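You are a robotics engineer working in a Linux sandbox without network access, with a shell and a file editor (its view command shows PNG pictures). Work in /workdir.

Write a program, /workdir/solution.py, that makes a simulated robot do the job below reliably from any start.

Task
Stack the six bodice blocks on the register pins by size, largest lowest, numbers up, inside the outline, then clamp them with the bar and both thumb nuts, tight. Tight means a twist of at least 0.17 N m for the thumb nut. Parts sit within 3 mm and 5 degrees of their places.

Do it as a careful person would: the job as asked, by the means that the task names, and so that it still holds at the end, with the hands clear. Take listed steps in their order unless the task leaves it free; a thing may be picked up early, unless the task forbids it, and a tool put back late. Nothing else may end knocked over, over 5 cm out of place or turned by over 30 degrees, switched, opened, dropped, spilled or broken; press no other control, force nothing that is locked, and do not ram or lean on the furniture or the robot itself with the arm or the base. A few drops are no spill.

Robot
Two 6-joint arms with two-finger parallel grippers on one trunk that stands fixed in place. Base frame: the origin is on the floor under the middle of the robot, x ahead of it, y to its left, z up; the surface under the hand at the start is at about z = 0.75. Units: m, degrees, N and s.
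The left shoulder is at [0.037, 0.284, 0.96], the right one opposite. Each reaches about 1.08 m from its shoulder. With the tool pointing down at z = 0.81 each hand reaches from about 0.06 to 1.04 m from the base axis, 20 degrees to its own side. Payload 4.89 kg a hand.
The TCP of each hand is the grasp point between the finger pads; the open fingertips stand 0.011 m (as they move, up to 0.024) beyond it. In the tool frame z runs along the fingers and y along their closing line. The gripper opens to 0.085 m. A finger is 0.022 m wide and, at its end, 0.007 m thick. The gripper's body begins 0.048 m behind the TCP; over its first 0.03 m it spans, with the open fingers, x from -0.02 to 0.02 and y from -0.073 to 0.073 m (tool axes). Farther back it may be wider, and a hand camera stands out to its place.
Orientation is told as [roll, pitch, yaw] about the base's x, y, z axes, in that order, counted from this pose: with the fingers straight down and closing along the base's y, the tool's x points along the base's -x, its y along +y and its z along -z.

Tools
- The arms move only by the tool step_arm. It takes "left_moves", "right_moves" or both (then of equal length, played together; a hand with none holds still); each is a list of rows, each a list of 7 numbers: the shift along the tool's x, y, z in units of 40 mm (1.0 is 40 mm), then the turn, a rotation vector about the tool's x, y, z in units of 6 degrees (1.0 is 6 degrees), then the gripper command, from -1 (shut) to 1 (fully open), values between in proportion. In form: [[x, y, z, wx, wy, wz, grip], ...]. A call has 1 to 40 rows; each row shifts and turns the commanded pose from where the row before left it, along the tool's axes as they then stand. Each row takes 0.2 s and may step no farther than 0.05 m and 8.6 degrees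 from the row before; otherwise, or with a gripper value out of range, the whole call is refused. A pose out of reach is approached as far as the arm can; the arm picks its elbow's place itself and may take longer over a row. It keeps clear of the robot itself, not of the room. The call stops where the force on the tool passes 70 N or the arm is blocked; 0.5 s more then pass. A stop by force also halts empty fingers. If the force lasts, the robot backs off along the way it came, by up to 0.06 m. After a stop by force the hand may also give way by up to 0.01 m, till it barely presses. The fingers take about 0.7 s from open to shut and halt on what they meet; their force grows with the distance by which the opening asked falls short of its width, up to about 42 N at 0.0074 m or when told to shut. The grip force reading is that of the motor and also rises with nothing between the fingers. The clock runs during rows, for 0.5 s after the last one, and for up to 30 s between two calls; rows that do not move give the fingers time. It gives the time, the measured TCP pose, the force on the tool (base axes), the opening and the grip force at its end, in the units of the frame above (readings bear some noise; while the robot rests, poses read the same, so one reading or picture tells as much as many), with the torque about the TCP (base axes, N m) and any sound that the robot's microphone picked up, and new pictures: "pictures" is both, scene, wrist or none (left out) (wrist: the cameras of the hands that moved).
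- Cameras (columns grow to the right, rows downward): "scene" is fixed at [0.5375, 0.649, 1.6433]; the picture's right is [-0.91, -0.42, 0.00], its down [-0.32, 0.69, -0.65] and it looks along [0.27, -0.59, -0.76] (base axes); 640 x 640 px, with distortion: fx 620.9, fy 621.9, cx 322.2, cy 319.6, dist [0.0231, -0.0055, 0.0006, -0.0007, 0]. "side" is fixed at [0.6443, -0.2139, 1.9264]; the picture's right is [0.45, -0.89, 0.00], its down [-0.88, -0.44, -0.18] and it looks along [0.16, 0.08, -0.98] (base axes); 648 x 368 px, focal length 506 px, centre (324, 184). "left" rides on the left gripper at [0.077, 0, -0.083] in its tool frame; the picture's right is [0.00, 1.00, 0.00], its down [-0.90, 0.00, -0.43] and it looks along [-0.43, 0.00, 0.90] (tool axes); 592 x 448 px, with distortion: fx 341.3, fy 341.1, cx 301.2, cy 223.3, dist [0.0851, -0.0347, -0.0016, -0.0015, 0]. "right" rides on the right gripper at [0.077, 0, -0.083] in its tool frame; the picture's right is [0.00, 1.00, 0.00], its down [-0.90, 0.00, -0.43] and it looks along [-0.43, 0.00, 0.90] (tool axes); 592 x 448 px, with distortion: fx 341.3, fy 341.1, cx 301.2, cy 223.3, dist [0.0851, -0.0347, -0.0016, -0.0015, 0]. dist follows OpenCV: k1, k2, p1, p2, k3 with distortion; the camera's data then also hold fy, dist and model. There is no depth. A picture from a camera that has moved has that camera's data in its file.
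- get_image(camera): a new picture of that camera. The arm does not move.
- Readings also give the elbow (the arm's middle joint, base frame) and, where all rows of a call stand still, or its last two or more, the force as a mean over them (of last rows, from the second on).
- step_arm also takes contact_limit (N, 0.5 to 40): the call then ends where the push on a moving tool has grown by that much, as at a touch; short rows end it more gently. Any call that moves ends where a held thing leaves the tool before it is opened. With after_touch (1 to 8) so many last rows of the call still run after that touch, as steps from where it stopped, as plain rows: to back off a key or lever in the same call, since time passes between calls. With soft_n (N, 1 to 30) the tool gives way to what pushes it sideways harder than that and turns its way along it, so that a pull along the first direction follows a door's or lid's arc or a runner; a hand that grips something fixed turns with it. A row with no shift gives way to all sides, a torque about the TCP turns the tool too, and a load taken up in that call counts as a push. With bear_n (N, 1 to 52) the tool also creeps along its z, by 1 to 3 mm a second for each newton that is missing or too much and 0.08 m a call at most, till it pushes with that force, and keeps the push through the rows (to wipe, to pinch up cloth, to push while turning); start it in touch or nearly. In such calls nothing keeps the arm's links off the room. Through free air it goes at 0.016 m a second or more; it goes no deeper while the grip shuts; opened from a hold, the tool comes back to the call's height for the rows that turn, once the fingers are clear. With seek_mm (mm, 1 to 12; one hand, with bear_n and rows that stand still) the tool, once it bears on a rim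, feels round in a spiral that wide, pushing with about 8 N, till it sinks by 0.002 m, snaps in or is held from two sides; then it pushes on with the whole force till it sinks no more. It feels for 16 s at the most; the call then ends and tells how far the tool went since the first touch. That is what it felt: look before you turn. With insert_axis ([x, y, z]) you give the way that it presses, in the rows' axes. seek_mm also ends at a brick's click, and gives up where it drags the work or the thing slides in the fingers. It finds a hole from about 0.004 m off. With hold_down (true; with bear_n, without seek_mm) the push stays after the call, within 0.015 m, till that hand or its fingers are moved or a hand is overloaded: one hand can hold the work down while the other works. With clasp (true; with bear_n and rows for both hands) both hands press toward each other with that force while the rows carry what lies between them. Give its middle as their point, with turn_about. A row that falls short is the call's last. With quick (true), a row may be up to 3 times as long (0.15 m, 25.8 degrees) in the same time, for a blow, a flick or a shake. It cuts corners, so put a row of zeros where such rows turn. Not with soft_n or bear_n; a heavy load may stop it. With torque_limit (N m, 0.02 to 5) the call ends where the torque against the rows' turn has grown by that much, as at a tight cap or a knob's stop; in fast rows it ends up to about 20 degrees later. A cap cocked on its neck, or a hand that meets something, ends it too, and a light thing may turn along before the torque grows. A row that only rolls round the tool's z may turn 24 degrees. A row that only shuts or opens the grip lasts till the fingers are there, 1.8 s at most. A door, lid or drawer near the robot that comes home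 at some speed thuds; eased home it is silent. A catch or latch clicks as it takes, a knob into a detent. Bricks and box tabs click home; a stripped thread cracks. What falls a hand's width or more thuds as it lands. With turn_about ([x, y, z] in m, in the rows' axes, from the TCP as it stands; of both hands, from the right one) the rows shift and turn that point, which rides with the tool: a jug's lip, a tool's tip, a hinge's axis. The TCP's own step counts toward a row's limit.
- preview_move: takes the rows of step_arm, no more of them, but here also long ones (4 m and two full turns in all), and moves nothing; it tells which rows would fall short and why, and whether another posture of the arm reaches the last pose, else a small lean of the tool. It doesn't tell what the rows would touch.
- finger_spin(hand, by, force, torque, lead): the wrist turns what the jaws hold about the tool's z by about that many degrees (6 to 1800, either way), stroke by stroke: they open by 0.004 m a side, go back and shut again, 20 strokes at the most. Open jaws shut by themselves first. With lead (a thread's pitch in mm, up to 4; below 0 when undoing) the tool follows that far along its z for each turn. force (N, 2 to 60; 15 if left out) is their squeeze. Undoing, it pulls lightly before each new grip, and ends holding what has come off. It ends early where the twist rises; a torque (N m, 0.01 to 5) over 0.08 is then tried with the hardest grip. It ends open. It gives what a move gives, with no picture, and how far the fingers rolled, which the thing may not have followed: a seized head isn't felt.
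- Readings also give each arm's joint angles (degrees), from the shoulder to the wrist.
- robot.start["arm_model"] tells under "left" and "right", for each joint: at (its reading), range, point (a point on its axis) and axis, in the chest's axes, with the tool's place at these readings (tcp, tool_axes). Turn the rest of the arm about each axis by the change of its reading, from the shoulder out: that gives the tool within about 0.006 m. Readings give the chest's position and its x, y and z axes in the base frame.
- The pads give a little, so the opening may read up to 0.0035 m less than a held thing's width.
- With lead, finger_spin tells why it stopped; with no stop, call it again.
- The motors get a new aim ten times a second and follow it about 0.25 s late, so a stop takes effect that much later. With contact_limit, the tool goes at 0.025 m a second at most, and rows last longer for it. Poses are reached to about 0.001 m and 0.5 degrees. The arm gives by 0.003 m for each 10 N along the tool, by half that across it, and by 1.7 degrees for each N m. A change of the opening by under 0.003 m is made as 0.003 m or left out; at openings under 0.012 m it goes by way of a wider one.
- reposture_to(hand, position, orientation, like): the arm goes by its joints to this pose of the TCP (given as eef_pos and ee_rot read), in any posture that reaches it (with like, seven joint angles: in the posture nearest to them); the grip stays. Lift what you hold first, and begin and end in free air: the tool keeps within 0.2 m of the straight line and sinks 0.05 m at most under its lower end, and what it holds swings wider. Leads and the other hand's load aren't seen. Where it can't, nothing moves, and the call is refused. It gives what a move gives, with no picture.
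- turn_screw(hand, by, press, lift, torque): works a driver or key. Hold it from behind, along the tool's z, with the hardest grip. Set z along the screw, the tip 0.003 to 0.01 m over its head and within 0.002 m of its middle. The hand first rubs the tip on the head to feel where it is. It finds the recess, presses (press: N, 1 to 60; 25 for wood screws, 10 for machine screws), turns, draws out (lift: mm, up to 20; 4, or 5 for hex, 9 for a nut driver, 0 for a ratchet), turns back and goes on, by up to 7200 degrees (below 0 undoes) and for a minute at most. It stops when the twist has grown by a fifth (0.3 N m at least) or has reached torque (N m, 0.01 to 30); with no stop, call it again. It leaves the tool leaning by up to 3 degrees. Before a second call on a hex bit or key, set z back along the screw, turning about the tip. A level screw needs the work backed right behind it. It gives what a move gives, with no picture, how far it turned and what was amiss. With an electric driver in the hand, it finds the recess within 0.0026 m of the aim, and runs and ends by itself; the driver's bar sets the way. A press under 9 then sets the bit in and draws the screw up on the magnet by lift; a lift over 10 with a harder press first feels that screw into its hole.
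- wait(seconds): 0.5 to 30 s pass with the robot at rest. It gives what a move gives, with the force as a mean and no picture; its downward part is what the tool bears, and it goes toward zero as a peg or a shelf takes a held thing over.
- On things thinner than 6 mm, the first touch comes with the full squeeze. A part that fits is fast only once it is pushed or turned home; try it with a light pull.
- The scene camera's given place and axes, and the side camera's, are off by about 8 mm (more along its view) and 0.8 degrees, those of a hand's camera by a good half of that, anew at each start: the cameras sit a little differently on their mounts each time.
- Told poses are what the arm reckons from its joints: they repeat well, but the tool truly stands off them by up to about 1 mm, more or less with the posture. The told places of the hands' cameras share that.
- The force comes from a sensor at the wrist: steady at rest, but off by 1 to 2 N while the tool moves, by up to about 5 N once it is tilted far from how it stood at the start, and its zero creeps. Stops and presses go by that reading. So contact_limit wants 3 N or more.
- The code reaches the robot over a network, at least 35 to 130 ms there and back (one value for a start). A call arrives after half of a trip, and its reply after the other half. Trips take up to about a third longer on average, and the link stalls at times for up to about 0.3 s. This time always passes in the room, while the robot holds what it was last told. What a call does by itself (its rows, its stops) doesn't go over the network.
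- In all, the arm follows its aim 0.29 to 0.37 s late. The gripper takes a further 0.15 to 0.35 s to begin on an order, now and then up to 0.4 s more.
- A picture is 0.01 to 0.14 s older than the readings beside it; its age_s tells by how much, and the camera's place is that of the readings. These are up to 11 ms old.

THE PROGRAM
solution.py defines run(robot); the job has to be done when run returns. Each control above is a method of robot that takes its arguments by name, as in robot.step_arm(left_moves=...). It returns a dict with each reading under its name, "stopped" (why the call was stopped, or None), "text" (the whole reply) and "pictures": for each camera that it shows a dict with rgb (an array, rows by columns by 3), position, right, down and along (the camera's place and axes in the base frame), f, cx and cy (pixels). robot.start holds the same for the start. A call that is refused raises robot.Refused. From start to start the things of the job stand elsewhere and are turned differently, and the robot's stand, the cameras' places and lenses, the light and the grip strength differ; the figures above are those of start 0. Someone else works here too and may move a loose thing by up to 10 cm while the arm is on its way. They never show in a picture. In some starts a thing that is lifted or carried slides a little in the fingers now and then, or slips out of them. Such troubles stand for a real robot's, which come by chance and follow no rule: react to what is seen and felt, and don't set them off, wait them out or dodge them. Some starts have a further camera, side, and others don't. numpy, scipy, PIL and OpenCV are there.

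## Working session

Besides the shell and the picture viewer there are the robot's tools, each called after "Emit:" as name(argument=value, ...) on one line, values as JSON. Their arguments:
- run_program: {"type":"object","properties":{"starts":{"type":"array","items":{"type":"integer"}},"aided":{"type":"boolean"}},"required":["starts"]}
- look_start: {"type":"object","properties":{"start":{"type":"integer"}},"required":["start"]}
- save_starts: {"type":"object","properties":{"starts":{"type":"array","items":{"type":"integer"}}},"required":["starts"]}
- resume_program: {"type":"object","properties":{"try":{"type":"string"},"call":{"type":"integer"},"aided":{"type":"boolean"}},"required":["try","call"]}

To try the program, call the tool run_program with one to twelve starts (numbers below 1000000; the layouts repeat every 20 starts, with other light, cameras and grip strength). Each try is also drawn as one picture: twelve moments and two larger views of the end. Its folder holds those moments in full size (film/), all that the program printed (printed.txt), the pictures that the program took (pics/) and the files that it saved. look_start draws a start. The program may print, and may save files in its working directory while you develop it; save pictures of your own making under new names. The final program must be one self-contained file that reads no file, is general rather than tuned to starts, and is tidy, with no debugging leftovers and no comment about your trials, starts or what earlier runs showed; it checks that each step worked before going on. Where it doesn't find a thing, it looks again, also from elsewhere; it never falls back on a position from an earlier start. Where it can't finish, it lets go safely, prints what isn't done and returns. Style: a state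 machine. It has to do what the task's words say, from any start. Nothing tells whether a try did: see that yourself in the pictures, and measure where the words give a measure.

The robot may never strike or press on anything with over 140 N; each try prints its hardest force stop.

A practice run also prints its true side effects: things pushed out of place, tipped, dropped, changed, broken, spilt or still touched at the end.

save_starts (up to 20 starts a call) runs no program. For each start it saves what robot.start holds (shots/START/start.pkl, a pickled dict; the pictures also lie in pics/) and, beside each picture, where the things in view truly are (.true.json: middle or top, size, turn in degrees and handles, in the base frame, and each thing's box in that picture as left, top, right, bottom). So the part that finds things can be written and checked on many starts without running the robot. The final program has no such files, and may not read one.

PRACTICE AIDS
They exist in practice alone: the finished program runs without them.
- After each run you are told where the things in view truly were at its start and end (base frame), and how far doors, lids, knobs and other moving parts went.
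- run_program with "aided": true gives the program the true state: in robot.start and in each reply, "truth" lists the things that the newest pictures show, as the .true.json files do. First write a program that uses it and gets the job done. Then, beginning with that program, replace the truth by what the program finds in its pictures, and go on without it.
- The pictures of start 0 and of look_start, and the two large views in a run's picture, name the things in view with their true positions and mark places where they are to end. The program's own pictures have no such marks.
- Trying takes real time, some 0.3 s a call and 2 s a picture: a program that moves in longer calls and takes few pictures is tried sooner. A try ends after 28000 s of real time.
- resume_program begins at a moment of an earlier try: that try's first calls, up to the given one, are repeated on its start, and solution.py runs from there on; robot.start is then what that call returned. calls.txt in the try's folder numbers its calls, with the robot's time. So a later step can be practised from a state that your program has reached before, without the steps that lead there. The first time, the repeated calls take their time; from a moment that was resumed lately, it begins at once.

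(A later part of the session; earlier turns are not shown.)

```bash
cd /workdir && cat dev/p3_arm.py dev/p4_scene.py
```

```text
# ---------------------------------------------------------------------------------------------
# Moving
# ---------------------------------------------------------------------------------------------

class Setback(Exception):
    """A step did not go as it should have."""


class Arm:
    """One arm with its gripper and camera. aim is the commanded pose of the tool, tool the measured one."""
    SAFE_Z = TABLE_Z + 135 * MM
    MAX_LEAN = 52
    UPPER_ARM, FOREARM, SIDE_STEP, WRIST, HAND = 0.425, 0.3922, 0.1337, 0.0997, 0.2421

    def __init__(self, robot, side):
        self.robot, self.side = robot, side
        self.sign = 1 if side == "left" else -1
        self.root = np.add(robot.start["chest position"], robot.start["arm_model"][side]["point"][0])
        self.note(robot.start)
        self.aim, self.jaw = self.tool, FULL_OPENING
        self.mount = told_mount(robot.start["pictures"][side], self.tool)

    def note(self, reply):
        self.reply = reply
        self.tool = tool_pose(reply[f"{self.side}_eef_pos"], reply[f"{self.side}_ee_rot"])
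        self.opening = reply[f"{self.side}_width"]

    def joints(self, T):
        """The heading of the arm, the bend of its elbow and the roll of its wrist at a tool pose."""
        wrist = T[:3, 3] - self.HAND * T[:3, 2] - self.root
        offset = np.arcsin(min(1.0, self.SIDE_STEP / np.hypot(*wrist[:2])))
        heading = np.arctan2(wrist[1], wrist[0]) + self.sign * offset
        ahead = np.array([np.cos(heading), np.sin(heading), 0])
        link = unit(np.cross(T[:3, 2], [-ahead[1], ahead[0], 0]))
        span = wrist - self.WRIST * link
        cosine = ((span @ ahead) ** 2 + span[2] ** 2 - self.UPPER_ARM ** 2 - self.FOREARM ** 2) \
            / (2 * self.UPPER_ARM * self.FOREARM)
        return np.degrees([heading, np.arccos(np.clip(cosine, -1, 1)), np.arctan2(-T[:3, 1] @ link, -T[:3, 0] @ link)])

    def strain(self, *poses):
        """How awkward the worst of these tool poses is: 0 when easy, infinite when out of reach."""
        _, elbows, rolls = np.array([self.joints(T) for T in poses]).T
        if elbows.min() < 14 or abs(rolls).max() > 167:
            return np.inf
        return 0.4 * max(0, 35 - elbows.min()) + abs(rolls).max() / 30

    def can_work_at(self, T):
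        return lean_of(T) < self.MAX_LEAN and self.strain(T, backed(T, 0.035)) < np.inf

    def within_reach(self, T):
        """T drawn in toward the shoulder until the arm reaches it."""
        for _ in range(60):
            if self.joints(T)[1] >= 14:
                break
            T = shifted(T, 5 * MM * unit((self.root - T[:3, 3]) * [1, 1, 0]))
        return T

    def heading_to(self, place):
        return self.joints(tool_pose(place, (0, 0, 0)))[0]

    def vantage(self, target, roll=0, pitch=0, turn=0, away=0.24):
        """A tool pose from which the camera looks at the target, pitched forward as far as reach demands."""
        for lean in range(0, 31, 5):
            T = pose(target, (0, 0, self.heading_to(target))) @ pose(rpy=(0, -lean, 0)) \
                @ tool_pose((0, 0, 0), (roll, pitch, turn))
            T = raised(T @ pose(-self.mount[:3, 3] - away * self.mount[:3, 2]), self.SAFE_Z)
            if self.joints(T)[1] >= 20:
                break
        return self.within_reach(T)

    def coordinates(self, T):
        """A tool pose as position, lean (a level rotation vector) and yaw, the way the wrist is wound."""
        up = -T[:3, 2]
        lean = unit(np.cross(UP, up)) * np.arccos(np.clip(up[2], -1, 1))
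        yaw = yaw_of(nudged(T, np.r_[0, 0, 0, -lean]) @ TOOL_DOWN)
        heading, _, roll = self.joints(T)
        return np.r_[T[:3, 3], np.degrees(lean[:2]), heading + roll + wrap(yaw - heading - roll)]

    def rows(self, goal, step):
        first, last = self.coordinates(self.aim), self.coordinates(goal)
        count = max(1, np.linalg.norm((last - first)[:3]) / step, np.linalg.norm((last - first)[3:]) / 7.5)
        path = [nudged(tool_pose(c[:3], (0, 0, c[5])), np.r_[0, 0, 0, np.radians(c[3:5]), 0])
                for c in np.linspace(first, last, int(np.ceil(count)) + 1)]
        return [difference(inv(A) @ B, np.eye(4)) for A, B in zip(path, path[1:])]

    def send(self, changes, **options):
        """Plays small changes of pose as rows. Tells why they were stopped, or None."""
        grip = float(np.clip(2 * self.jaw / FULL_OPENING - 1, -1, 1))
        rows = [[*(c[:3] / 0.04).tolist(), *(np.degrees(c[3:]) / 6).tolist(), grip] for c in changes]
        while rows:
            batch, rows = rows[:40], rows[40:]
            self.note(self.robot.step_arm(**{f"{self.side}_moves": batch}, **options))
            if self.reply["stopped"]:
                self.sync()
                break
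        return self.reply["stopped"]

    def move(self, goal, step=0.04, rest=0, **options):
        """Goes straight to the goal. Tells why it was stopped on the way, or None."""
        stopped = self.send(self.rows(goal, step) + [np.zeros(6)] * rest, **options)
        if not stopped:
            self.aim = goal
        return stopped

    def go(self, goal, step=0.04, rest=0, **options):
        """Goes straight to the goal through free air."""
        stopped = self.move(goal, step, rest, **options)
        metres, degrees = distance(self.tool, goal)
        if stopped or metres > 8 * MM or degrees > 5:
            self.sync()
            raise Setback(f"the {self.side} arm did not get there: {stopped or 'it fell short'}")

    def sync(self):
        """Counts further moves from where the tool stands, which takes out the error that it has there."""
        self.aim = self.tool

    def rise(self):
        if self.aim[2, 3] < self.SAFE_Z - 2 * MM:
            self.go(shifted(self.aim, UP * min(0.02, self.SAFE_Z - self.aim[2, 3])), step=0.01)
        if self.aim[2, 3] < self.SAFE_Z - 2 * MM:
            self.go(self.within_reach(raised(self.aim, self.SAFE_Z)), step=0.02)

    def travel(self, goal, **options):
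        """Goes to the goal over the top of everything."""
        self.rise()
        if goal[2, 3] < self.SAFE_Z - 2 * MM:
            self.go(self.within_reach(raised(goal, self.SAFE_Z)))
            options.update(step=0.01, contact_limit=10)
        self.go(goal, **options)

    def view(self):
        return View(self.reply["pictures"][self.side], self.tool, self.opening, self.mount)

    def look(self, goal):
        self.travel(goal, rest=2, pictures="wrist")
        return self.view()

    def set_jaw(self, opening):
        if opening != self.jaw:
            self.jaw = opening
            self.send([np.zeros(6)] * 2)

    def spin(self, degrees, torque, lead):
        """Screws what is between the fingers down, by this angle at most. Tells whether it took the torque."""
        self.note(self.robot.finger_spin(hand=self.side, by=degrees, torque=torque, lead=lead / MM))
        self.sync()
        self.jaw = self.opening
        return "torque asked for" in (self.reply["stopped"] or "")

    def park(self):
        spot = tool_pose(self.root + [0.42, 0.08 * self.sign, 0.1], (0, 0, 0))
        if gap(self.aim, spot) > 0.01:
            self.travel(raised(self.within_reach(raised(self.aim, self.SAFE_Z + 0.06)), self.SAFE_Z))
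            self.travel(spot)


# ---------------------------------------------------------------------------------------------
# Knowing
# ---------------------------------------------------------------------------------------------

class Scene:
    """Where the parts are, where the flat ones lay at first, and which are in their places."""

    def __init__(self):
        self.where, self.homes, self.placed = {}, {}, []

    def seat(self, part):
        """Where a part belongs in the end."""
        if part in LAYERS:
            return self.where[PLATE] @ pose(seat_height(part) * UP)
        return self.where[PLATE] @ pose(PINS[part.pin] + (seat_height(BAR) + part.thickness) * UP)

    def berth(self, part):
        """Where the hand lets go of a part: a layer in its seat, a nut on the start of its thread."""
        if part in LAYERS:
            return self.seat(part)
        return self.where[PLATE] @ pose(PINS[part.pin] + (PIN_HEIGHT - part.entry + part.thickness) * UP)

    def above_pins(self, part, T, by=6 * MM):
        return raised(T, self.where[PLATE][2, 3] + PIN_HEIGHT + part.thickness + by)

    def height_on_pins(self, part, T):
        """How far above its seat a part at T is. None if it is not on its pins at all."""
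        seat = self.seat(part)
        holes, pins = (apply(P, PINS if part in LAYERS else [[0, 0, 0]]) for P in (T, seat))
        turns = (pins, pins[::-1]) if part is BAR else (pins,)
        astray = min(np.linalg.norm((holes - pins)[:, :2], axis=1).max() for pins in turns)
        sunk = holes[:, 2].max() < self.above_pins(part, seat, -2 * MM)[2, 3]
        return holes[:, 2].max() - seat[2, 3] if astray < 3 * MM and sunk and tilt_of(T) < 15 else None

    def things(self, *but):
        return [(part, T) for part, T in self.where.items() if part not in but]

    def battens(self):
        return [(batten, shifted(home, -part.thickness * UP))
                for part, home in self.homes.items() for batten in part.battens]

    def loose(self, parts):
        return [part for part in parts if part not in self.placed]

    def move_plate(self, T):
        """Notes the plate's pose; what is on it goes along."""
        shift = T @ inv(self.where.get(PLATE, T))
        self.where[PLATE] = T
        for part in self.placed:
            self.where[part] = shift @ self.where[part]

    def note_parts(self, views):
        """Notes the plate and all loose parts that these views of the table show."""
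        found = search([PLATE] + self.loose(LAYERS), views)
        if PLATE in found:
            self.move_plate(found.pop(PLATE))
        self.where.update(found)
        for part, T in found.items():
            self.homes.setdefault(part, pose([*T[:2, 3], part.usual_z], (0, 0, yaw_of(T))))
        others = self.things(PLATE, *self.loose(NUTS))
        spots = np.array([spot for view in views for spot, _ in brass_spots(view, others)])
        for nut in self.loose(NUTS):
            if len(spots):
                near = np.linalg.norm(spots[:, None] - spots, axis=2) < 0.018
                crowd = near[np.argmax(near.sum(axis=1))]
                self.where[nut] = pose(np.median(spots[crowd], axis=0) - nut.middle)
                spots = spots[~crowd]

    def note_plate(self, views, taken=()):
        """Notes the plate's pose, even if it has been moved. taken are the parts that may be on its pins."""
        on_pins = [*self.placed, *taken]
        model = Plate(bool(on_pins), [nut.pin for nut in NUTS if nut not in on_pins])
        last = levelled(self.where[PLATE])
        found = fit(model, last, views, (5, 2, 0.02))
        if not found.sure:
            guess = search([PLATE], views, near=last[:3, 3]).get(PLATE, last)
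            found = fit(model, levelled(guess), views, (5, 2, 0.02))
        if found.sure:
            self.move_plate(found.pose)
        return found.sure

    def recognise(self, part, views):
        """Notes a loose part's pose, however it lies, if these views show it near its last place."""
        found = (self.find_nut if part in NUTS else self.find_layer)(part, views)
        if found:
            self.where[part] = found.pose
        return bool(found)

    def find_nut(self, nut, views):
        others = self.things(PLATE, *self.loose(NUTS))
        spots = [spot for view in views for spot, _ in brass_spots(view, others)]
        if not spots:
            return None
        found = fit_nut(min(spots, key=lambda s: np.linalg.norm(s - centre(nut, self.where[nut]))), views, others)
        return found if found and found.support > 0.45 else None

    def find_layer(self, part, views):
        def right(found):
            return found.sure and found.score > 0.58 and all(colour_fits(part, found.pose, view) for view in views)

        last = self.where[part]
        found = fit(part, last, views, (5, 5, 5))
        if right(found):
            return found
        starts = [T for view in views for T in guesses(part, view, part.usual_z, 2, near=last[:3, 3])]
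        starts = sorted((fit(part, T, views, (8, 8, 10), polish=False) for T in starts), key=lambda f: -f.score)
        for start in [f for f in starts if colour_fits(part, f.pose, views[0])][:3]:
            tips = itertools.product((-20, 0, 20), (-90, -45, 0, 45, 90) if part is BAR else (-20, 0, 20))
            tipped = [levelled(start.pose) @ pose(part.middle, (*tip, 0)) @ pose(-part.middle) for tip in tips]
            found = best_fit(part, [start.pose] + tipped, views, (8, 8, 10))
            if right(found):
                return found
        return None


# ---------------------------------------------------------------------------------------------
# Planning
# ---------------------------------------------------------------------------------------------

# rest is where to set the part down for a better grip, or None if it can go straight to the pins.
Plan = namedtuple("Plan", "arm grip rest")


@functools.lru_cache(maxsize=None)
def grip_table(part):
    """A part's grips, with their costs and tool poses as arrays."""
    grips = list(part.grips())
    return grips, np.array([grip.cost for grip in grips]), np.array([grip.tool for grip in grips])


class Planner:
    """Chooses how to take one part and how to bring it to the pins."""

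    def __init__(self, scene, part, arms):
        """arms lists the working arm first."""
        self.scene, self.part, self.arms = scene, part, arms
        self.stack = Relief(scene.where[PLATE][:3, 3], scene.things(part))

    def docking(self, arm, grip):
        """The easiest way onto the pins with this grip: (cost, the part's turn in its berth)."""
        part, berth, options = self.part, self.scene.berth(self.part), []
        if lean_of(grip.tool) < arm.MAX_LEAN:
            for angle in range(0, 360, 15) if part in NUTS else (0, 180) if part is BAR else (0,):
                turn = pose(rpy=(0, 0, angle))
                hover = self.scene.above_pins(part, berth @ turn)
                options.append((arm.strain(berth @ turn @ grip.tool, hover @ grip.tool), angle, turn))
        for cost, _, turn in sorted(options):
            hand = apply(berth @ turn @ grip.tool, hand_room(grip.width))
            if cost < np.inf and (part in LAYERS or self.stack.clearance(hand) > 2 * MM):
                return cost, turn
        return np.inf, None

    def takes(self, T, relief=None, rest=None):
        """Unobstructed grips on the part at T, the best first, with their costs. With a rest, only those
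        with which it can be put down there. Without a relief, only plain ones."""
        grips, costs, tools = grip_table(self.part)
        usable = costs < (np.inf if relief else 25 if self.part in LAYERS else 50)
        for place in (T,) if rest is None else (T, rest):
            leans = lean_of(place @ tools)
            camera_low = np.maximum(0, -(place @ tools)[:, 2, 0])
            usable &= leans < Arm.MAX_LEAN
            costs = costs + leans ** 2 / 60 + 10 * camera_low
        for i in sorted(np.flatnonzero(usable), key=lambda i: costs[i]):
            if not relief or relief.clearance(apply(T @ tools[i], hand_room(grips[i].width))) > 0.6 * MM:
                yield costs[i], grips[i]

    def direct(self, T, relief=None):
        """The best plan that brings the part from T straight to the pins, or None."""
        least, best = np.inf, None
        for cost, grip in self.takes(T, relief):
            if cost >= least:
                break
            tool = T @ grip.tool
            for change, arm in enumerate(self.arms):
                total = cost + 2 * change + arm.strain(tool, backed(tool, 0.035))
                total += self.docking(arm, grip)[0] if total < least else 0
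                if total < least:
                    least, best = total, Plan(arm, grip, None)
        return best

    def rests(self):
        """Poses in which the part can be set down: a layer on free battens, a nut on the board between them."""
        part, scene = self.part, self.scene
        if part in LAYERS:
            homes = [(layer, scene.homes[layer]) for layer in [part] + scene.placed if layer in scene.homes]
            return [home @ pose(layer.middle * [1, 1, 0], (0, 0, turn)) @ pose(-part.middle * [1, 1, 0])
                    for layer, home in homes for turn in (0, 18, -18, 180, 162, 198)]
        middles = [centre(block, scene.homes[block]) for block in BLOCKS if block in scene.homes]
        spots = [(a + b) / 2 for a, b in itertools.combinations(middles, 2) if 0.08 < np.linalg.norm(a - b) < 0.11]
        spots = [s for s in spots if all(np.linalg.norm(s - T[:3, 3]) > 0.07 for _, T in scene.things(part))]
        spots.sort(key=lambda spot: np.linalg.norm(spot - scene.where[part][:3, 3]))
        return [pose([*spot[:2], BOARD_Z + height], (0, tilt, turn)) @ pose(-part.middle)
                for tilt, height in ((0, part.thickness - part.head / 2), (90, part.width / 2))
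                for spot in spots for turn in range(0, 360, 30)]

    def by_rest(self, T, relief):
        """A plan that sets the part down where it can be taken to the pins from, or None."""
        for rest in self.rests():
            plans = (Plan(arm, grip, rest) for _, grip in itertools.islice(self.takes(T, relief, rest), 60)
                     for arm in self.arms if arm.can_work_at(T @ grip.tool) and arm.can_work_at(rest @ grip.tool))
            plan = next(plans, None)
            if plan and self.direct(rest):
                return plan
        return None
```

```bash
cd /workdir && cat dev/p5_job.py; cat dev/debug.py; cat build.sh; cat dev/exp_head.py
```

```text
# ---------------------------------------------------------------------------------------------
# The job
# ---------------------------------------------------------------------------------------------

class State(Enum):
    SURVEY = auto()
    CHOOSE = auto()
    FIND = auto()
    PICK = auto()
    ALIGN = auto()
    INSERT = auto()
    SET_DOWN = auto()
    CHECK = auto()
    PRESS = auto()
    TIGHTEN = auto()
    RECOVER = auto()
    FINISH = auto()
    END = auto()


MAX_TRIES = 12                  # of one state for one part
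MAX_ALIGNS = 4                  # with one hold on a part
SEATED = 2.5 * MM
SNUG_TORQUE, PROOF_TORQUE, FIRM_TORQUE = 0.12, 0.19, 0.29


class Job:
    """The state machine. Each state is the method of the same name and gives the next state."""

    def __init__(self, robot):
        self.robot = robot
        self.arms = [Arm(robot, side) for side in ("left", "right")]
        self.scene = Scene()
        self.tries, self.proofs = Counter(), Counter()
        self.part = self.planner = self.plan = None
        self.held = self.turn = None    # the part's pose in the tool's frame, and its turn in its berth
        self.aligns = 0
        self.bumps = []                 # where the fingers met something on their way to the part

    def run(self):
        state = State.SURVEY
        while state is not State.END:
            self.tries[self.part, state] += 1
            if self.tries[self.part, state] > MAX_TRIES:
                state = State.FINISH
            try:
                state = getattr(self, state.name.lower())()
            except (Setback, self.robot.Refused) as trouble:
                print(f"{state.name.lower()}: {trouble}")
                state = State.END if state is State.FINISH else State.RECOVER
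        undone = [f"the {part.name} is not in place" for part in self.scene.loose(LAYERS + NUTS)]
        undone += [f"the {nut.name} is not tight" for nut in NUTS if not self.proofs[nut]]
        print("Not done: " + "; ".join(undone) if undone else "Done: the stack is clamped and both nuts are tight.")

    # Helpers ---------------------------------------------------------------------------------

    @property
    def arm(self):
        return self.arms[0]

    def take_turn(self, arm):
        """Makes this arm the working one, with the other out of its way."""
        if arm is not self.arm:
            self.arm.park()
            self.arms.reverse()
        arm.rise()
        return arm

    def nearest_arm(self, place):
        def ease(arm):
            reaches = arm.joints(tool_pose(place, (0, 0, 0)))[1] > 25
            return reaches + 0.08 * (arm is self.arm) - np.linalg.norm(place[:2] - arm.root[:2])

        return max(self.arms, key=ease)

    def sweep(self, arm):
        """Pictures of this arm's half of the table."""
        self.take_turn(arm).set_jaw(FULL_OPENING)
        spots = [(0.62, 0.5), (0.62, 0.32), (0.62, 0.14), (0.84, 0.14), (0.84, 0.32), (0.84, 0.5)]
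        if arm.sign < 0:
            spots = [(x, 0.18 - y) for x, y in spots]
        return [arm.look(arm.vantage(np.array([x, y, BOARD_Z]), pitch=12, away=0.32)) for x, y in spots]

    def close_views(self, place, angles, away):
        """Pictures of a place from both sides, and with the tool at these further angles."""
        arm = self.take_turn(self.nearest_arm(place))
        arm.set_jaw(FULL_OPENING)
        return [arm.look(arm.vantage(place, *angle, away)) for angle in [(-22, 5, 0), (22, 5, 0), *angles]]

    def holding(self):
        return self.held is not None and abs(self.arm.opening - self.plan.grip.width) < 6 * MM

    def check_hold(self):
        if not self.holding():
            raise Setback(f"the {self.part.name} is not in the fingers")

    def see_held(self, view):
        """Notes how the part lies in the fingers, in which it may have slid."""
        self.check_hold()
        slides = [pose((x * MM, 0, z * MM)) @ nudged(self.held, np.radians([0, 0, 0, 0, turn, 0]))
                  for x in (-10, -5, 0, 5, 10) for z in (-3, 3) for turn in (-20, -10, 0, 10, 20)]
        view.cover([])
        found = best_fit(self.part, [view.tool @ held for held in [self.held] + slides], [view], (3, 3, 8))
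        if found.support > 0.45:
            self.held = inv(view.tool) @ found.pose
        return found.support > 0.45

    def see_plate(self, views):
        """Notes the plate's pose from pictures taken with the part in the fingers."""
        for view in views:
            view.cover([(self.part, view.tool @ self.held)])
        return self.scene.note_plate(views)

    def see_on_pins(self):
        """Looks at the part on the pins. Gives its height above its seat, or None if it is not there."""
        part, scene = self.part, self.scene
        views = self.close_views(scene.berth(part)[:3, 3], [(0, -5, 110), (0, -5, -110)] * (part in NUTS), 0.19)
        if not scene.note_plate(views, [part]):
            scene.note_parts([view for arm in list(self.arms) for view in self.sweep(arm)])
            raise Setback("the register plate is not to be seen")
        seat = scene.seat(part)
        rises = np.arange(0, scene.above_pins(part, seat, 0)[2, 3] - seat[2, 3], 3 * MM)
        found = best_fit(part, [shifted(seat, rise * UP) for rise in rises], views, (2, 3, 4), 5)
        if found.score < 0.45:
            return None
        scene.where[part] = found.pose
        return scene.height_on_pins(part, found.pose)

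    def let_go(self):
        arm = self.arm
        self.scene.where[self.part] = arm.tool @ self.held
        self.held = None
        arm.set_jaw(opening_for(self.plan.grip.width))
        arm.go(backed(arm.aim, 0.015), step=5 * MM)
        arm.rise()

    # The states ------------------------------------------------------------------------------

    def survey(self):
        """Calibrates both hand cameras and finds the parts."""
        angles = [(0, 22, 60), (0, 0, 120), (0, -15, 55), (20, 0, 0), (0, 22, -60), (0, 0, -120), (-20, -5, -20)]
        seen = []
        for arm in self.arms[::-1]:
            level = self.sweep(arm)
            middle = np.array([0.74, 0.09 + 0.2 * arm.sign, BOARD_Z])
            turned = [arm.look(arm.vantage(middle, *angle, away=0.25)) for angle in angles]
            mount = calibrate(level + turned, arm.mount)
            if mount is None:
                raise Setback(f"the {arm.side} camera could not be calibrated")
            arm.mount = mount
            for view in level:
                view.set_mount(mount)
            seen += level
        self.scene.note_parts(seen)
        if PLATE not in self.scene.where:
            raise Setback("the register plate is not to be seen")
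        return State.CHOOSE

    def choose(self):
        """Takes up the next thing to be done."""
        for self.part in LAYERS + NUTS:
            if self.part not in self.scene.placed:
                return State.FIND
            if self.part in NUTS and not self.proofs[self.part]:
                return State.TIGHTEN
        # Drawing down the second nut may have eased the first.
        self.part = NUTS[0]
        return State.TIGHTEN if self.proofs[self.part] < 2 else State.FINISH

    def find(self):
        """Looks at the part from close by, and over the whole table if it is gone, and plans the grip."""
        part, scene = self.part, self.scene
        angles = [(0, -5, 110), (0, -5, -110)] if part in NUTS else [(0, -18, 0)]
        views = self.close_views(centre(part, scene.where[part]), angles, 0.24) if part in scene.where else []
        if not (views and scene.recognise(part, views)):
            scene.note_parts([view for arm in list(self.arms) for view in self.sweep(arm)])
            return State.FIND
        T = scene.where[part]
        if scene.height_on_pins(part, T) is not None and self.tries[part, State.CHECK] < 3:
            return State.CHECK
        ground = np.clip(np.vstack(corners(part, T))[:, 2].min(), TABLE_Z, BOARD_Z)
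        relief = Relief(T[:3, 3], scene.things(part) + scene.battens(), views, ground, [(part, T)])
        for bump in self.bumps:
            relief.add(bump)
        self.planner = Planner(scene, part, self.arms)
        self.plan = self.planner.direct(T, relief) or self.planner.by_rest(T, relief)
        if not self.plan:
            self.bumps = []
            raise Setback(f"there is no way to take the {part.name}")
        return State.PICK

    def pick(self):
        """Takes a last look at the part, grips it and lifts it."""
        part, where, (arm, grip, rest) = self.part, self.scene.where, self.plan
        self.take_turn(arm).set_jaw(opening_for(grip.width))
        tool = where[part] @ grip.tool
        views = [arm.look(arm.within_reach(backed(tool, 0.08)))]
        arm.go(backed(tool, 0.03), step=0.01, rest=2, contact_limit=8, pictures="wrist")
        found = fit(part, where[part], views + [arm.view()], (2, 1.5, 1), 5)
        if not found.sure:
            return State.FIND
        where[part] = found.pose
        tool = found.pose @ grip.tool
        arm.sync()
        arm.go(backed(tool, 0.018), step=0.01)
        if arm.move(tool, step=3 * MM, contact_limit=5):
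            if distance(arm.tool, tool)[0] > 3.5 * MM:
                self.bumps += [apply(arm.tool, hull[:4]) for hull in finger_hulls(arm.opening)[:2]]
                raise Setback(f"the fingers met something beside the {part.name}")
            arm.go(backed(arm.tool, 1 * MM))
        arm.set_jaw(0)
        self.held, self.aligns, self.bumps = inv(arm.tool) @ found.pose, 0, []
        self.check_hold()
        arm.rise()
        self.check_hold()
        return State.ALIGN if rest is None else State.SET_DOWN

    def align(self):
        """Measures the plate and the part in the fingers, and brings the part just over the pins."""
        part, arm, scene = self.part, self.arm, self.scene
        self.aligns += 1
        self.turn = self.planner.docking(arm, self.plan.grip._replace(tool=inv(self.held)))[1]
        if self.turn is None or self.aligns > MAX_ALIGNS:
            return State.SET_DOWN
        berth = scene.berth(part) @ self.turn
        over = raised(berth @ inv(self.held), arm.SAFE_Z)
        over = tool_pose(over[:3, 3], (0, 0, arm.coordinates(over)[5]))
        views = [arm.look(arm.within_reach(over @ pose((-0.02, side, 0)))) for side in (-0.07, 0.07)]
        if not self.see_held(views[-1]):
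            return State.SET_DOWN
        if not self.see_plate(views):
            scene.note_parts(views + [arm.look(arm.vantage(berth[:3, 3], roll, away=0.36)) for roll in (-15, 15)])
            return State.ALIGN
        last_held = self.held
        hover = scene.above_pins(part, scene.berth(part) @ self.turn) @ inv(self.held)
        if gap(scene.berth(part), berth) > 0.02 or arm.strain(hover) == np.inf:
            return State.ALIGN
        view = arm.look(hover)
        steady = self.see_held(view) and self.see_plate(views + [view]) and gap(self.held, last_held) < 5 * MM
        return State.INSERT if steady else State.ALIGN

    def insert(self):
        """Lowers the part onto the pins, feeling for whether they enter it, and lets go."""
        part, arm, scene = self.part, self.arm, self.scene
        berth = scene.berth(part) @ self.turn

        def tool_at(above):
            return shifted(scene.above_pins(part, berth, 0), above * MM * UP) @ inv(self.held)

        arm.sync()
        arm.go(tool_at(4), step=5 * MM, rest=1)
        miss = (arm.tool @ self.held - berth)[:3, 3] * [1, 1, 0]
        if np.linalg.norm(miss) > 0.5 * MM:
            arm.aim = shifted(arm.aim, 0.7 * miss)
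            arm.go(tool_at(3), step=5 * MM, rest=1)
        arm.move(tool_at(-5), step=1 * MM, contact_limit=10 if part in NUTS else 4)
        self.check_hold()
        if arm.tool[2, 3] > tool_at(-2.5)[2, 3]:
            arm.go(tool_at(6), step=5 * MM)
            self.aligns += 1
            return State.ALIGN
        if part in LAYERS:
            home = berth @ inv(self.held)
            tips = apply(home, hand_points(self.plan.grip.width))[:, 2].min()
            self.slide_to(shifted(home, UP * max(0, berth[2, 3] - part.thickness - tips)))
        self.let_go()
        return State.CHECK

    def slide_to(self, home):
        """Lowers a layer along the pins, easing it sideways where it catches on the shoulder of a thread."""
        for aside in np.array([(0, 0, 0), (0, 0.6, 0), (0, -0.6, 0), (0.6, 0, 0), (-0.6, 0, 0)]) * MM:
            self.arm.move(shifted(home, aside), step=3 * MM, contact_limit=16)
            if self.arm.tool[2, 3] - home[2, 3] < 3 * MM:
                return
            self.arm.move(raised(shifted(home, -aside), self.arm.tool[2, 3] + 1 * MM))

    def set_down(self):
        """Puts the part in the fingers down on a free spot, to be taken anew."""
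        arm = self.arm
        rests = [self.plan.rest] * (self.plan.rest is not None) + self.planner.rests() + [self.scene.where[self.part]]
        for rest in rests:
            tool = rest @ inv(self.held)
            if arm.can_work_at(tool):
                arm.travel(arm.within_reach(shifted(tool, 0.025 * UP)))
                arm.move(shifted(tool, -0.012 * UP), step=2 * MM, contact_limit=4)
                self.let_go()
                return State.FIND
        raise Setback(f"there is no place to put the {self.part.name} down")

    def check(self):
        """Sees whether the part sits where the hand should have left it."""
        height = self.see_on_pins()
        if height is None:
            return State.FIND
        if self.part in LAYERS and height > SEATED:
            return State.PRESS if self.tries[self.part, State.PRESS] < 4 else State.FIND
        self.scene.placed.append(self.part)
        return State.CHOOSE

    def press(self):
        """Pushes a layer that hangs on the pins down, with shut fingers between the pins."""
        arm, seat = self.arm, self.scene.seat(self.part)
        tools = [backed(seat @ tool_pose((0, 0, 0), (0, pitch, turn)), fingertip(0))
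                 for pitch in (0, -10, 10) for turn in (90, -90)]
        tool = next((T for T in tools if arm.strain(T, shifted(T, 0.05 * UP)) < np.inf), None)
        if tool is None:
            return State.FIND
        arm.set_jaw(0)
        arm.travel(raised(tool, self.scene.where[PLATE][2, 3] + PIN_HEIGHT + fingertip(0) + 0.012))
        arm.move(tool, step=3 * MM, contact_limit=12)
        arm.rise()
        return State.CHECK

    def tighten(self):
        """Spins the nut down, draws it firm, and proves that it takes the torque and sits on the bar."""
        nut, scene = self.part, self.scene
        top = scene.where[nut][:3, 3]
        arm = self.take_turn(self.nearest_arm(top))
        arm.set_jaw(opening_for(nut.width))
        tool = backed(tool_pose(top - 9 * MM * UP, (0, 0, arm.heading_to(top))), fingertip(nut.width))
        arm.travel(backed(tool, 0.022), rest=1)
        arm.sync()
        proven = False
        if not arm.move(tool, step=3 * MM, contact_limit=5):
            if any(arm.spin(1000, SNUG_TORQUE, nut.pitch) for _ in range(4)):
                # A weak grip slips before the firm torque, but each stroke still draws the nut on.
                proven = arm.spin(900, FIRM_TORQUE, nut.pitch / 100) or arm.spin(600, PROOF_TORQUE, nut.pitch / 100)
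        arm.rise()
        height = self.see_on_pins()
        if height is None:
            scene.placed.remove(nut)
        elif proven and height < 1.5 * MM:
            self.proofs[nut] += 1
        return State.CHOOSE

    def recover(self):
        """Gets the hand free after a setback and takes up the work again."""
        arm, part = self.arm, self.part
        if self.holding():
            arm.rise()
            return State.ALIGN
        if self.held is not None:
            self.scene.where[part] = levelled(arm.tool @ self.held)
            self.scene.where[part][2, 3] = part.usual_z
            self.held = None
        arm.rise()
        return State.CHOOSE if PLATE in self.scene.where else State.SURVEY

    def finish(self):
        """Lets go of anything held and clears the hands."""
        if self.holding():
            self.set_down()
        self.arm.park()
        return State.END


def run(robot):
    Job(robot).run()


# ---- development hooks (not part of the final program) ----
import pickle, time, traceback
np.set_printoptions(suppress=True, linewidth=200)
_log = open("log.txt", "w")
def L(*a): print(*a, file=_log, flush=True)
def ps(T): return f"{(T[:3,3]*1000).round(1)} yaw {yaw_of(T):.1f} tilt {tilt_of(T):.1f}"
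def d6(A, B): return (difference(A, B) * np.r_[[1000]*3, [57.3]*3]).round(1)
SHOTS = []; CALLS = [0]; JOB = [None]; STATE = ['']; DEPTH = [0]
_note = Arm.note
def note(self, reply):
    _note(self, reply); CALLS[0] += reply is not self.robot.start
Arm.note = note
_move = Arm.move
def move(self, goal, step=0.04, rest=0, **o):
    r = _move(self, goal, step, rest, **o)
    if r or step < 0.006 or distance(self.tool, goal)[0] > 0.004:
        R = self.reply; s = self.side
        L(f"    #{CALLS[0]} {s[0]} t{R['clock']:.0f} to {(goal[:3,3]*1000).round(1)} el {self.joints(goal)[1]:.0f} err {d6(self.tool, goal)} F {R[s+'_contact_force']} w {self.opening} g {R[s+'_grip_force']} {o.get('contact_limit','')} {(r or '')[11:75]}")
    return r
Arm.move = move
_look = Arm.view
def look(self):
    v = _look(self); v.n = len(SHOTS)
    pic = dict(self.reply["pictures"][self.side]); pic['rgb'] = cv2.imencode('.jpg', v.rgb, [cv2.IMWRITE_JPEG_QUALITY, 97, cv2.IMWRITE_JPEG_SAMPLING_FACTOR, cv2.IMWRITE_JPEG_SAMPLING_FACTOR_444])[1]
    j = JOB[0]
    SHOTS.append(dict(pic=pic, tool=v.tool, w=v.opening, mount=self.mount, side=self.side, tag=STATE[0], where={p.name: T for p, T in j.scene.where.items()}, held=j.held, part=j.part and j.part.name, placed=[p.name for p in j.scene.placed], truth=self.reply.get('truth')))
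    return v
Arm.view = look
def _wrapfit(name):
    f = globals()[name]
    def g(*a, **k):
        DEPTH[0] += 1
        try: r = f(*a, **k)
        finally: DEPTH[0] -= 1
        if not DEPTH[0]:
            views = [x for x in a if isinstance(x, list) and x and isinstance(x[0], View)]
            ns = [v.n for v in views[0]] if views else ''
            if isinstance(r, Fit):
                T0 = a[1][0] if name == 'best_fit' else a[1] if name == 'fit' else r.pose
                L(f"    {name} {r.part.name} {ns} sup {r.support:.2f} h {r.holes:.2f} w {r.worst:.2f} vis {r.in_sight:.2f} {ps(r.pose)} d {d6(r.pose, T0)}")
            elif isinstance(r, dict): L(f"    search {ns}", *[f"\n       {p.name} {ps(T)}" for p, T in r.items()])
            else: L(f"    {name} {ns} none")
        return r
    globals()[name] = g
for _n in ('fit', 'best_fit', 'fit_nut', 'search'): _wrapfit(_n)
_cal = calibrate
def calibrate(views, mount):
    m = _cal(views, mount); L("    calibrated", m is not None and d6(m, mount)); return m
def _wrapstate(name):
    f = getattr(Job, name)
    def g(self):
        STATE[0] = name; t = time.process_time()
        L(f"{name.upper()} {self.part and self.part.name} #{CALLS[0]} t{self.arm.reply['clock']:.0f}")
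        try: r = f(self)
        except Exception as e: L("  !!", repr(e)); raise
        if name == 'find' and r is State.PICK:
            p = self.plan; tool = self.scene.where[self.part] @ p.grip.tool
            L(f"    plan {p.arm.side} rpy {tool_rpy(tool).round()} grip {tool_rpy(p.grip.tool).round()} {(p.grip.tool[:3,3]*1000).round(1)} joints {p.arm.joints(tool).round()} rest {p.rest is not None and ps(p.rest)} cpu {time.process_time()-t:.1f}")
        if time.process_time() - t > 8: L(f"    cpu {time.process_time()-t:.1f}")
        return r
    setattr(Job, name, g)
for _n in ('survey', 'find', 'pick', 'align', 'insert', 'set_down', 'check', 'press', 'tighten', 'recover', 'finish'): _wrapstate(_n)
def run(robot):
    spin = robot.finger_spin
    def finger_spin(**k):
        r = spin(**k); h = k['hand']; L("    spin", k['by'], k['torque'], 't', r['clock'], r[h+'_eef_pos'], r[h+'_ee_rot'], r.get('fingers rolled'), r.get('strokes'), r['stopped'], r.get('sound', '')); return r
    robot.finger_spin = finger_spin
    JOB[0] = Job(robot)
    try: JOB[0].run()
    except Exception: L(traceback.format_exc()); print(traceback.format_exc()[-600:])
    finally: pickle.dump(SHOTS, open('shots.pkl', 'wb'))
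#!/bin/sh
cd /workdir; cat dev/p[0-9]_*.py > solution.py
[ "$1" = final ] || cat dev/debug.py >> solution.py
python3 -m py_compile solution.py && wc -l solution.py

class XArm(Arm):
    def __init__(self, robot, side, jaw):
        self.robot, self.side = robot, side
        self.sign = 1 if side == "left" else -1
        self.root = np.array([0.06, 0.42*self.sign, 0.96]); self.note(robot.start); self.aim, self.jaw = self.tool, jaw; self.mount=np.eye(4)
    def show(self, tag=''):
        R=self.reply; s=self.side
        print(tag, R['clock'], R[s+'_eef_pos'], R[s+'_ee_rot'], 'F', R.get(s+'_mean force', R[s+'_contact_force']), 'T', R[s+'_torque'], R[s+'_width'], R[s+'_grip_force'], R['stopped'])
```

```bash
cd /workdir && sed -n '365,400p' dev/p1_geometry.py; sed -n '1,100p' dev/p2_vision.py; cat dev/show.py; cat dev/lib.py; ls runs | tail -30; df -h /workdir | tail -1; nproc
```

```text
NUT = NUTS[0]


def seat_height(part):
    """How high the top of a layer lies above the plate when it is in its place."""
    return sum(layer.thickness for layer in LAYERS[:LAYERS.index(part) + 1])


def centre(part, T):
    return apply(T, part.middle)


def corners(part, T):
    """The top and the bottom ring of a part's outline."""
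    return [apply(T, np.c_[part.outline, np.full(len(part.outline), z)]) for z in (0, -part.thickness)]

# ---------------------------------------------------------------------------------------------
# Seeing
# ---------------------------------------------------------------------------------------------

class View:
    """One picture of a hand camera, with the pose of the tool when it was taken."""

    def __init__(self, picture, tool, opening, mount):
        self.rgb = np.ascontiguousarray(picture["rgb"])
        smooth = cv2.GaussianBlur(self.rgb.astype(np.float32), (0, 0), 0.7)
        red, green, blue = cv2.split(smooth)
        self.brass = np.clip(((green - blue) / (red + 15) - 0.28) / 0.16, 0, 1)
        self.redness = (red - green) / (red + green + 10)
        self.lab = np.dstack([cv2.cvtColor(smooth / 255, cv2.COLOR_RGB2Lab), 15 * self.brass])
        self.focal = np.array([picture["f"], picture.get("fy", picture["f"])])
        self.centre = np.array([picture["cx"], picture["cy"]])
        self.dist = np.array(picture.get("dist", np.zeros(5)), float)
        self.tool, self.opening, self.carried = tool, opening, ()
        self.set_mount(mount)

    def set_mount(self, mount):
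        self.camera = self.tool @ mount
        self.eye = self.camera[:3, 3]
        self.clear = np.ones(self.rgb.shape[:2], np.uint8)
        for hull in finger_hulls(self.opening):
            pixels = self.project(apply(self.tool, hull)).astype(np.int32)
            cv2.fillConvexPoly(self.clear, cv2.convexHull(pixels), 0)

    def cover(self, carried):
        """Tells which (part, pose) pairs the hand carried in front of the camera."""
        self.carried = carried

    def project(self, points):
        local = (points - self.eye) @ self.camera[:3, :3]
        depth = np.maximum(local[..., 2], 1e-3)
        x, y = local[..., 0] / depth, local[..., 1] / depth
        k1, k2, p1, p2, k3 = self.dist
        r2 = np.minimum(x * x + y * y, 1.6)
        gain = 1 + r2 * (k1 + r2 * (k2 + r2 * k3))
        x, y = np.clip(x, -9, 9), np.clip(y, -9, 9)
        return np.stack([x * gain + 2 * p1 * x * y + p2 * (r2 + 2 * x * x),
                         y * gain + 2 * p2 * x * y + p1 * (r2 + 2 * y * y)], axis=-1) * self.focal + self.centre

    def rays(self, pixels):
        """Directions of pixels in the camera's own frame."""
        flat = (np.asarray(pixels, float).reshape(-1, 1, 2) - self.centre) / self.focal
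        flat = cv2.undistortPoints(flat, np.eye(3), self.dist).reshape(-1, 2)
        return np.c_[flat, np.ones(len(flat))]

    def on_plane(self, pixels, z):
        rays = self.rays(pixels) @ self.camera[:3, :3].T
        return self.eye + rays * ((z - self.eye[2]) / np.minimum(rays[:, 2], -0.05))[:, None]

    def sample(self, image, pixels, mode=cv2.INTER_LINEAR):
        """The image's values at a two-dimensional array of pixels; 0 outside it."""
        return cv2.remap(image, pixels.astype(np.float32), None, mode)

    def uncovered(self, things=(), margin=5):
        """The mask of pixels hidden neither by the fingers nor by these (part, pose) pairs."""
        mask = self.clear.copy()
        for part, T in [*things, *self.carried]:
            top, bottom = (np.rint(self.project(ring)).astype(np.int32) for ring in corners(part, T))
            walls = np.stack([top, np.roll(top, 1, axis=0), np.roll(bottom, 1, axis=0), bottom], axis=1)
            for polygon in [top, *walls]:
                cv2.fillPoly(mask, [polygon], 0)
        return cv2.erode(mask, np.ones((margin, margin)), borderValue=0)

    def shows(self, points, things=()):
        return self.sample(self.uncovered(things), self.project(points)[None], cv2.INTER_NEAREST)[0] > 0


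def told_mount(picture, tool):
    camera = np.eye(4)
    axes = np.array([picture["right"], picture["down"], picture["along"]], float).T
    camera[:3, :3] = Rotation.from_matrix(axes).as_matrix()
    camera[:3, 3] = picture["position"]
    return inv(tool) @ camera


def calibrate(views, mount):
    """The camera's true place on the tool: the one at which rays to like features meet. None if unsure."""
    sift = cv2.SIFT_create(nfeatures=900, contrastThreshold=0.015)
    features = []
    for view in views:
        keys, codes = sift.detectAndCompute(cv2.cvtColor(view.rgb, cv2.COLOR_RGB2GRAY), view.uncovered(margin=41))
        if len(keys) > 1:
            # SIFT counts its pixels a quarter off.
            features.append((view, view.rays(np.array([k.pt for k in keys]) - 0.25), codes))
    tools, rays = [], []
    for (view_a, rays_a, codes_a), (view_b, rays_b, codes_b) in itertools.combinations(features, 2):
        if np.linalg.norm(view_a.eye - view_b.eye) > 0.04:
            matches = [m for m, rival in cv2.BFMatcher().knnMatch(codes_a, codes_b, k=2)
                       if m.distance < 0.7 * rival.distance]
            for m in sorted(matches, key=lambda m: m.distance)[:120]:
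                tools.append([view_a.tool, view_b.tool])
                rays.append([rays_a[m.queryIdx], rays_b[m.trainIdx]])
    if len(rays) < 150:
        return None
    tools, rays = np.array(tools), np.array(rays)
# usage: show.py run_dir "[idx]" [scale] [overlay]
import sys
exec(open('dev/lib.py').read())
PARTS={p.name:p for p in [PLATE]+LAYERS+NUTS}
def loadrun(d):
    S=pickle.load(open(d+'/shots.pkl','rb'))
    return S
def mk(s):
    pic=dict(s['pic']); pic['rgb']=cv2.imdecode(pic['rgb'],1)
    v=View(pic,s['tool'],s['w'],s['mount']); v.s=s; return v
if __name__=='__main__' and len(sys.argv)>2:
    S=loadrun(sys.argv[1]); ims=[]
    for i in eval(sys.argv[2]):
        v=mk(S[i]); s=S[i]; fits=[]
        if len(sys.argv)>4:
            nx=S[min(i+int(sys.argv[4]),len(S)-1)]
            if s['held'] is not None: fits.append((PARTS[s['part']],v.tool@(nx['held'] if nx['held'] is not None else s['held'])))
            elif s['part'] in nx['where']: fits.append((PARTS[s['part']],nx['where'][s['part']]))
        im=draw(v,fits,2,False); cv2.putText(im,f"{i} {s['tag']} {s['part']}",(10,40),0,1.3,(255,0,255),3); ims.append(im)
    sc=float(sys.argv[3]) if len(sys.argv)>3 else 0.8
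    mont(ims,min(len(ims),max(1,int(1800/(592*sc)))),scale=sc/2)
class FArm(Arm):
    def __init__(self,side):
        self.side=side; self.sign=1 if side=='left' else -1
        st=pickle.load(open('shots/0/start.pkl','rb')); self.root=np.add(st["chest position"], st["arm_model"][side]["point"][0])
def scene_at(S,i):
    sc=Scene(); sc.where={PARTS[n]:T for n,T in S[i]['where'].items()}; sc.placed=[PARTS[n] for n in S[i]['placed']]
    first=next(s for s in S if s['tag']=='find')
    sc.homes={PARTS[n]:pose([*T[:2,3],PARTS[n].usual_z],(0,0,yaw_of(T))) for n,T in first['where'].items() if PARTS[n] in LAYERS}
    return sc
def replan(run,idx,T=None):
    S=loadrun(run); sc=scene_at(S,idx[0]); part=PARTS[S[idx[0]]['part']]; V=[mk(S[i]) for i in idx]
    t=time.time(); ok=sc.recognise(part,V); print(run,part.name,ok,ps(sc.where[part]),'%.1fs'%(time.time()-t))
    if T is not None: sc.where[part]=T
    T=sc.where[part]; t=time.time()
    ground = np.clip(np.vstack(corners(part, T))[:, 2].min(), TABLE_Z, BOARD_Z)
    relief = Relief(T[:3, 3], sc.things(part) + sc.battens(), V, ground, [(part, T)])
    P=Planner(sc,part,[FArm('left'),FArm('right')]); p=P.direct(T,relief) or P.by_rest(T,relief)
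    print('  plan %.1fs'%(time.time()-t), p and (p.arm.side,'cost %.0f'%p.grip.cost,'grip',tool_rpy(p.grip.tool).round(),(p.grip.tool[:3,3]*1000).round(1),'tool',tool_rpy(T@p.grip.tool).round(),p.rest is not None and ps(p.rest)))
    return sc,P,p,V,relief
import glob,time
for f in sorted(glob.glob('dev/p[0-9]_*.py')): exec(open(f).read())
exec(open('dev/data.py').read())
def mkviews(shots,side,tags=None,mount=None):
    S=[s for s in shots if s['side']==side]
    if mount is None:
        ms=[told_mount(s['pic'],tool_pose(s['pos'],s['rot'])) for s in S]; mount=nudged(ms[0],np.mean([difference(m,ms[0]) for m in ms],0))
    V=[]
    for s in S:
        if tags and s['tag'] not in tags: continue
        v=View(s['pic'],tool_pose(s['pos'],s['rot']),s['w'],mount); v.s=s; V.append(v)
    return V,mount
def draw(view,fits,scale=2,mask=True):
    im=cv2.resize(view.rgb,None,fx=scale,fy=scale,interpolation=cv2.INTER_CUBIC)
    if mask: cv2.drawContours(im,cv2.findContours(cv2.resize(view.clear,None,fx=scale,fy=scale),cv2.RETR_LIST,cv2.CHAIN_APPROX_NONE)[0],-1,(0,255,255),1)
    for part,T in fits:
        for p in view.project(apply(T,part.edges(apply(inv(T),view.eye))[0])):
            cv2.circle(im,tuple(np.rint((p+.5)*scale-.5).astype(int).tolist()),1,(255,0,255),-1)
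    return im
def ps(T): return f"{(T[:3,3]*1000).round(1)} yaw {yaw_of(T):.1f} tilt {tilt_of(T):.1f}"
007_start21
007_start23
007_start26
007_start34
007_start35
007_start36
008_start0
009_start0
010_start0
011_start0
012_start0
013_start0
014_start0
015_start0
016_start101
016_start103
016_start106
016_start114
016_start115
016_start119
017_start106
018_start106
019_start101
019_start103
019_start106
019_start114
019_start116
019_start117
019_start118
019_start119
/dev/vda        252G  2.2G   79G   3% /
2
```

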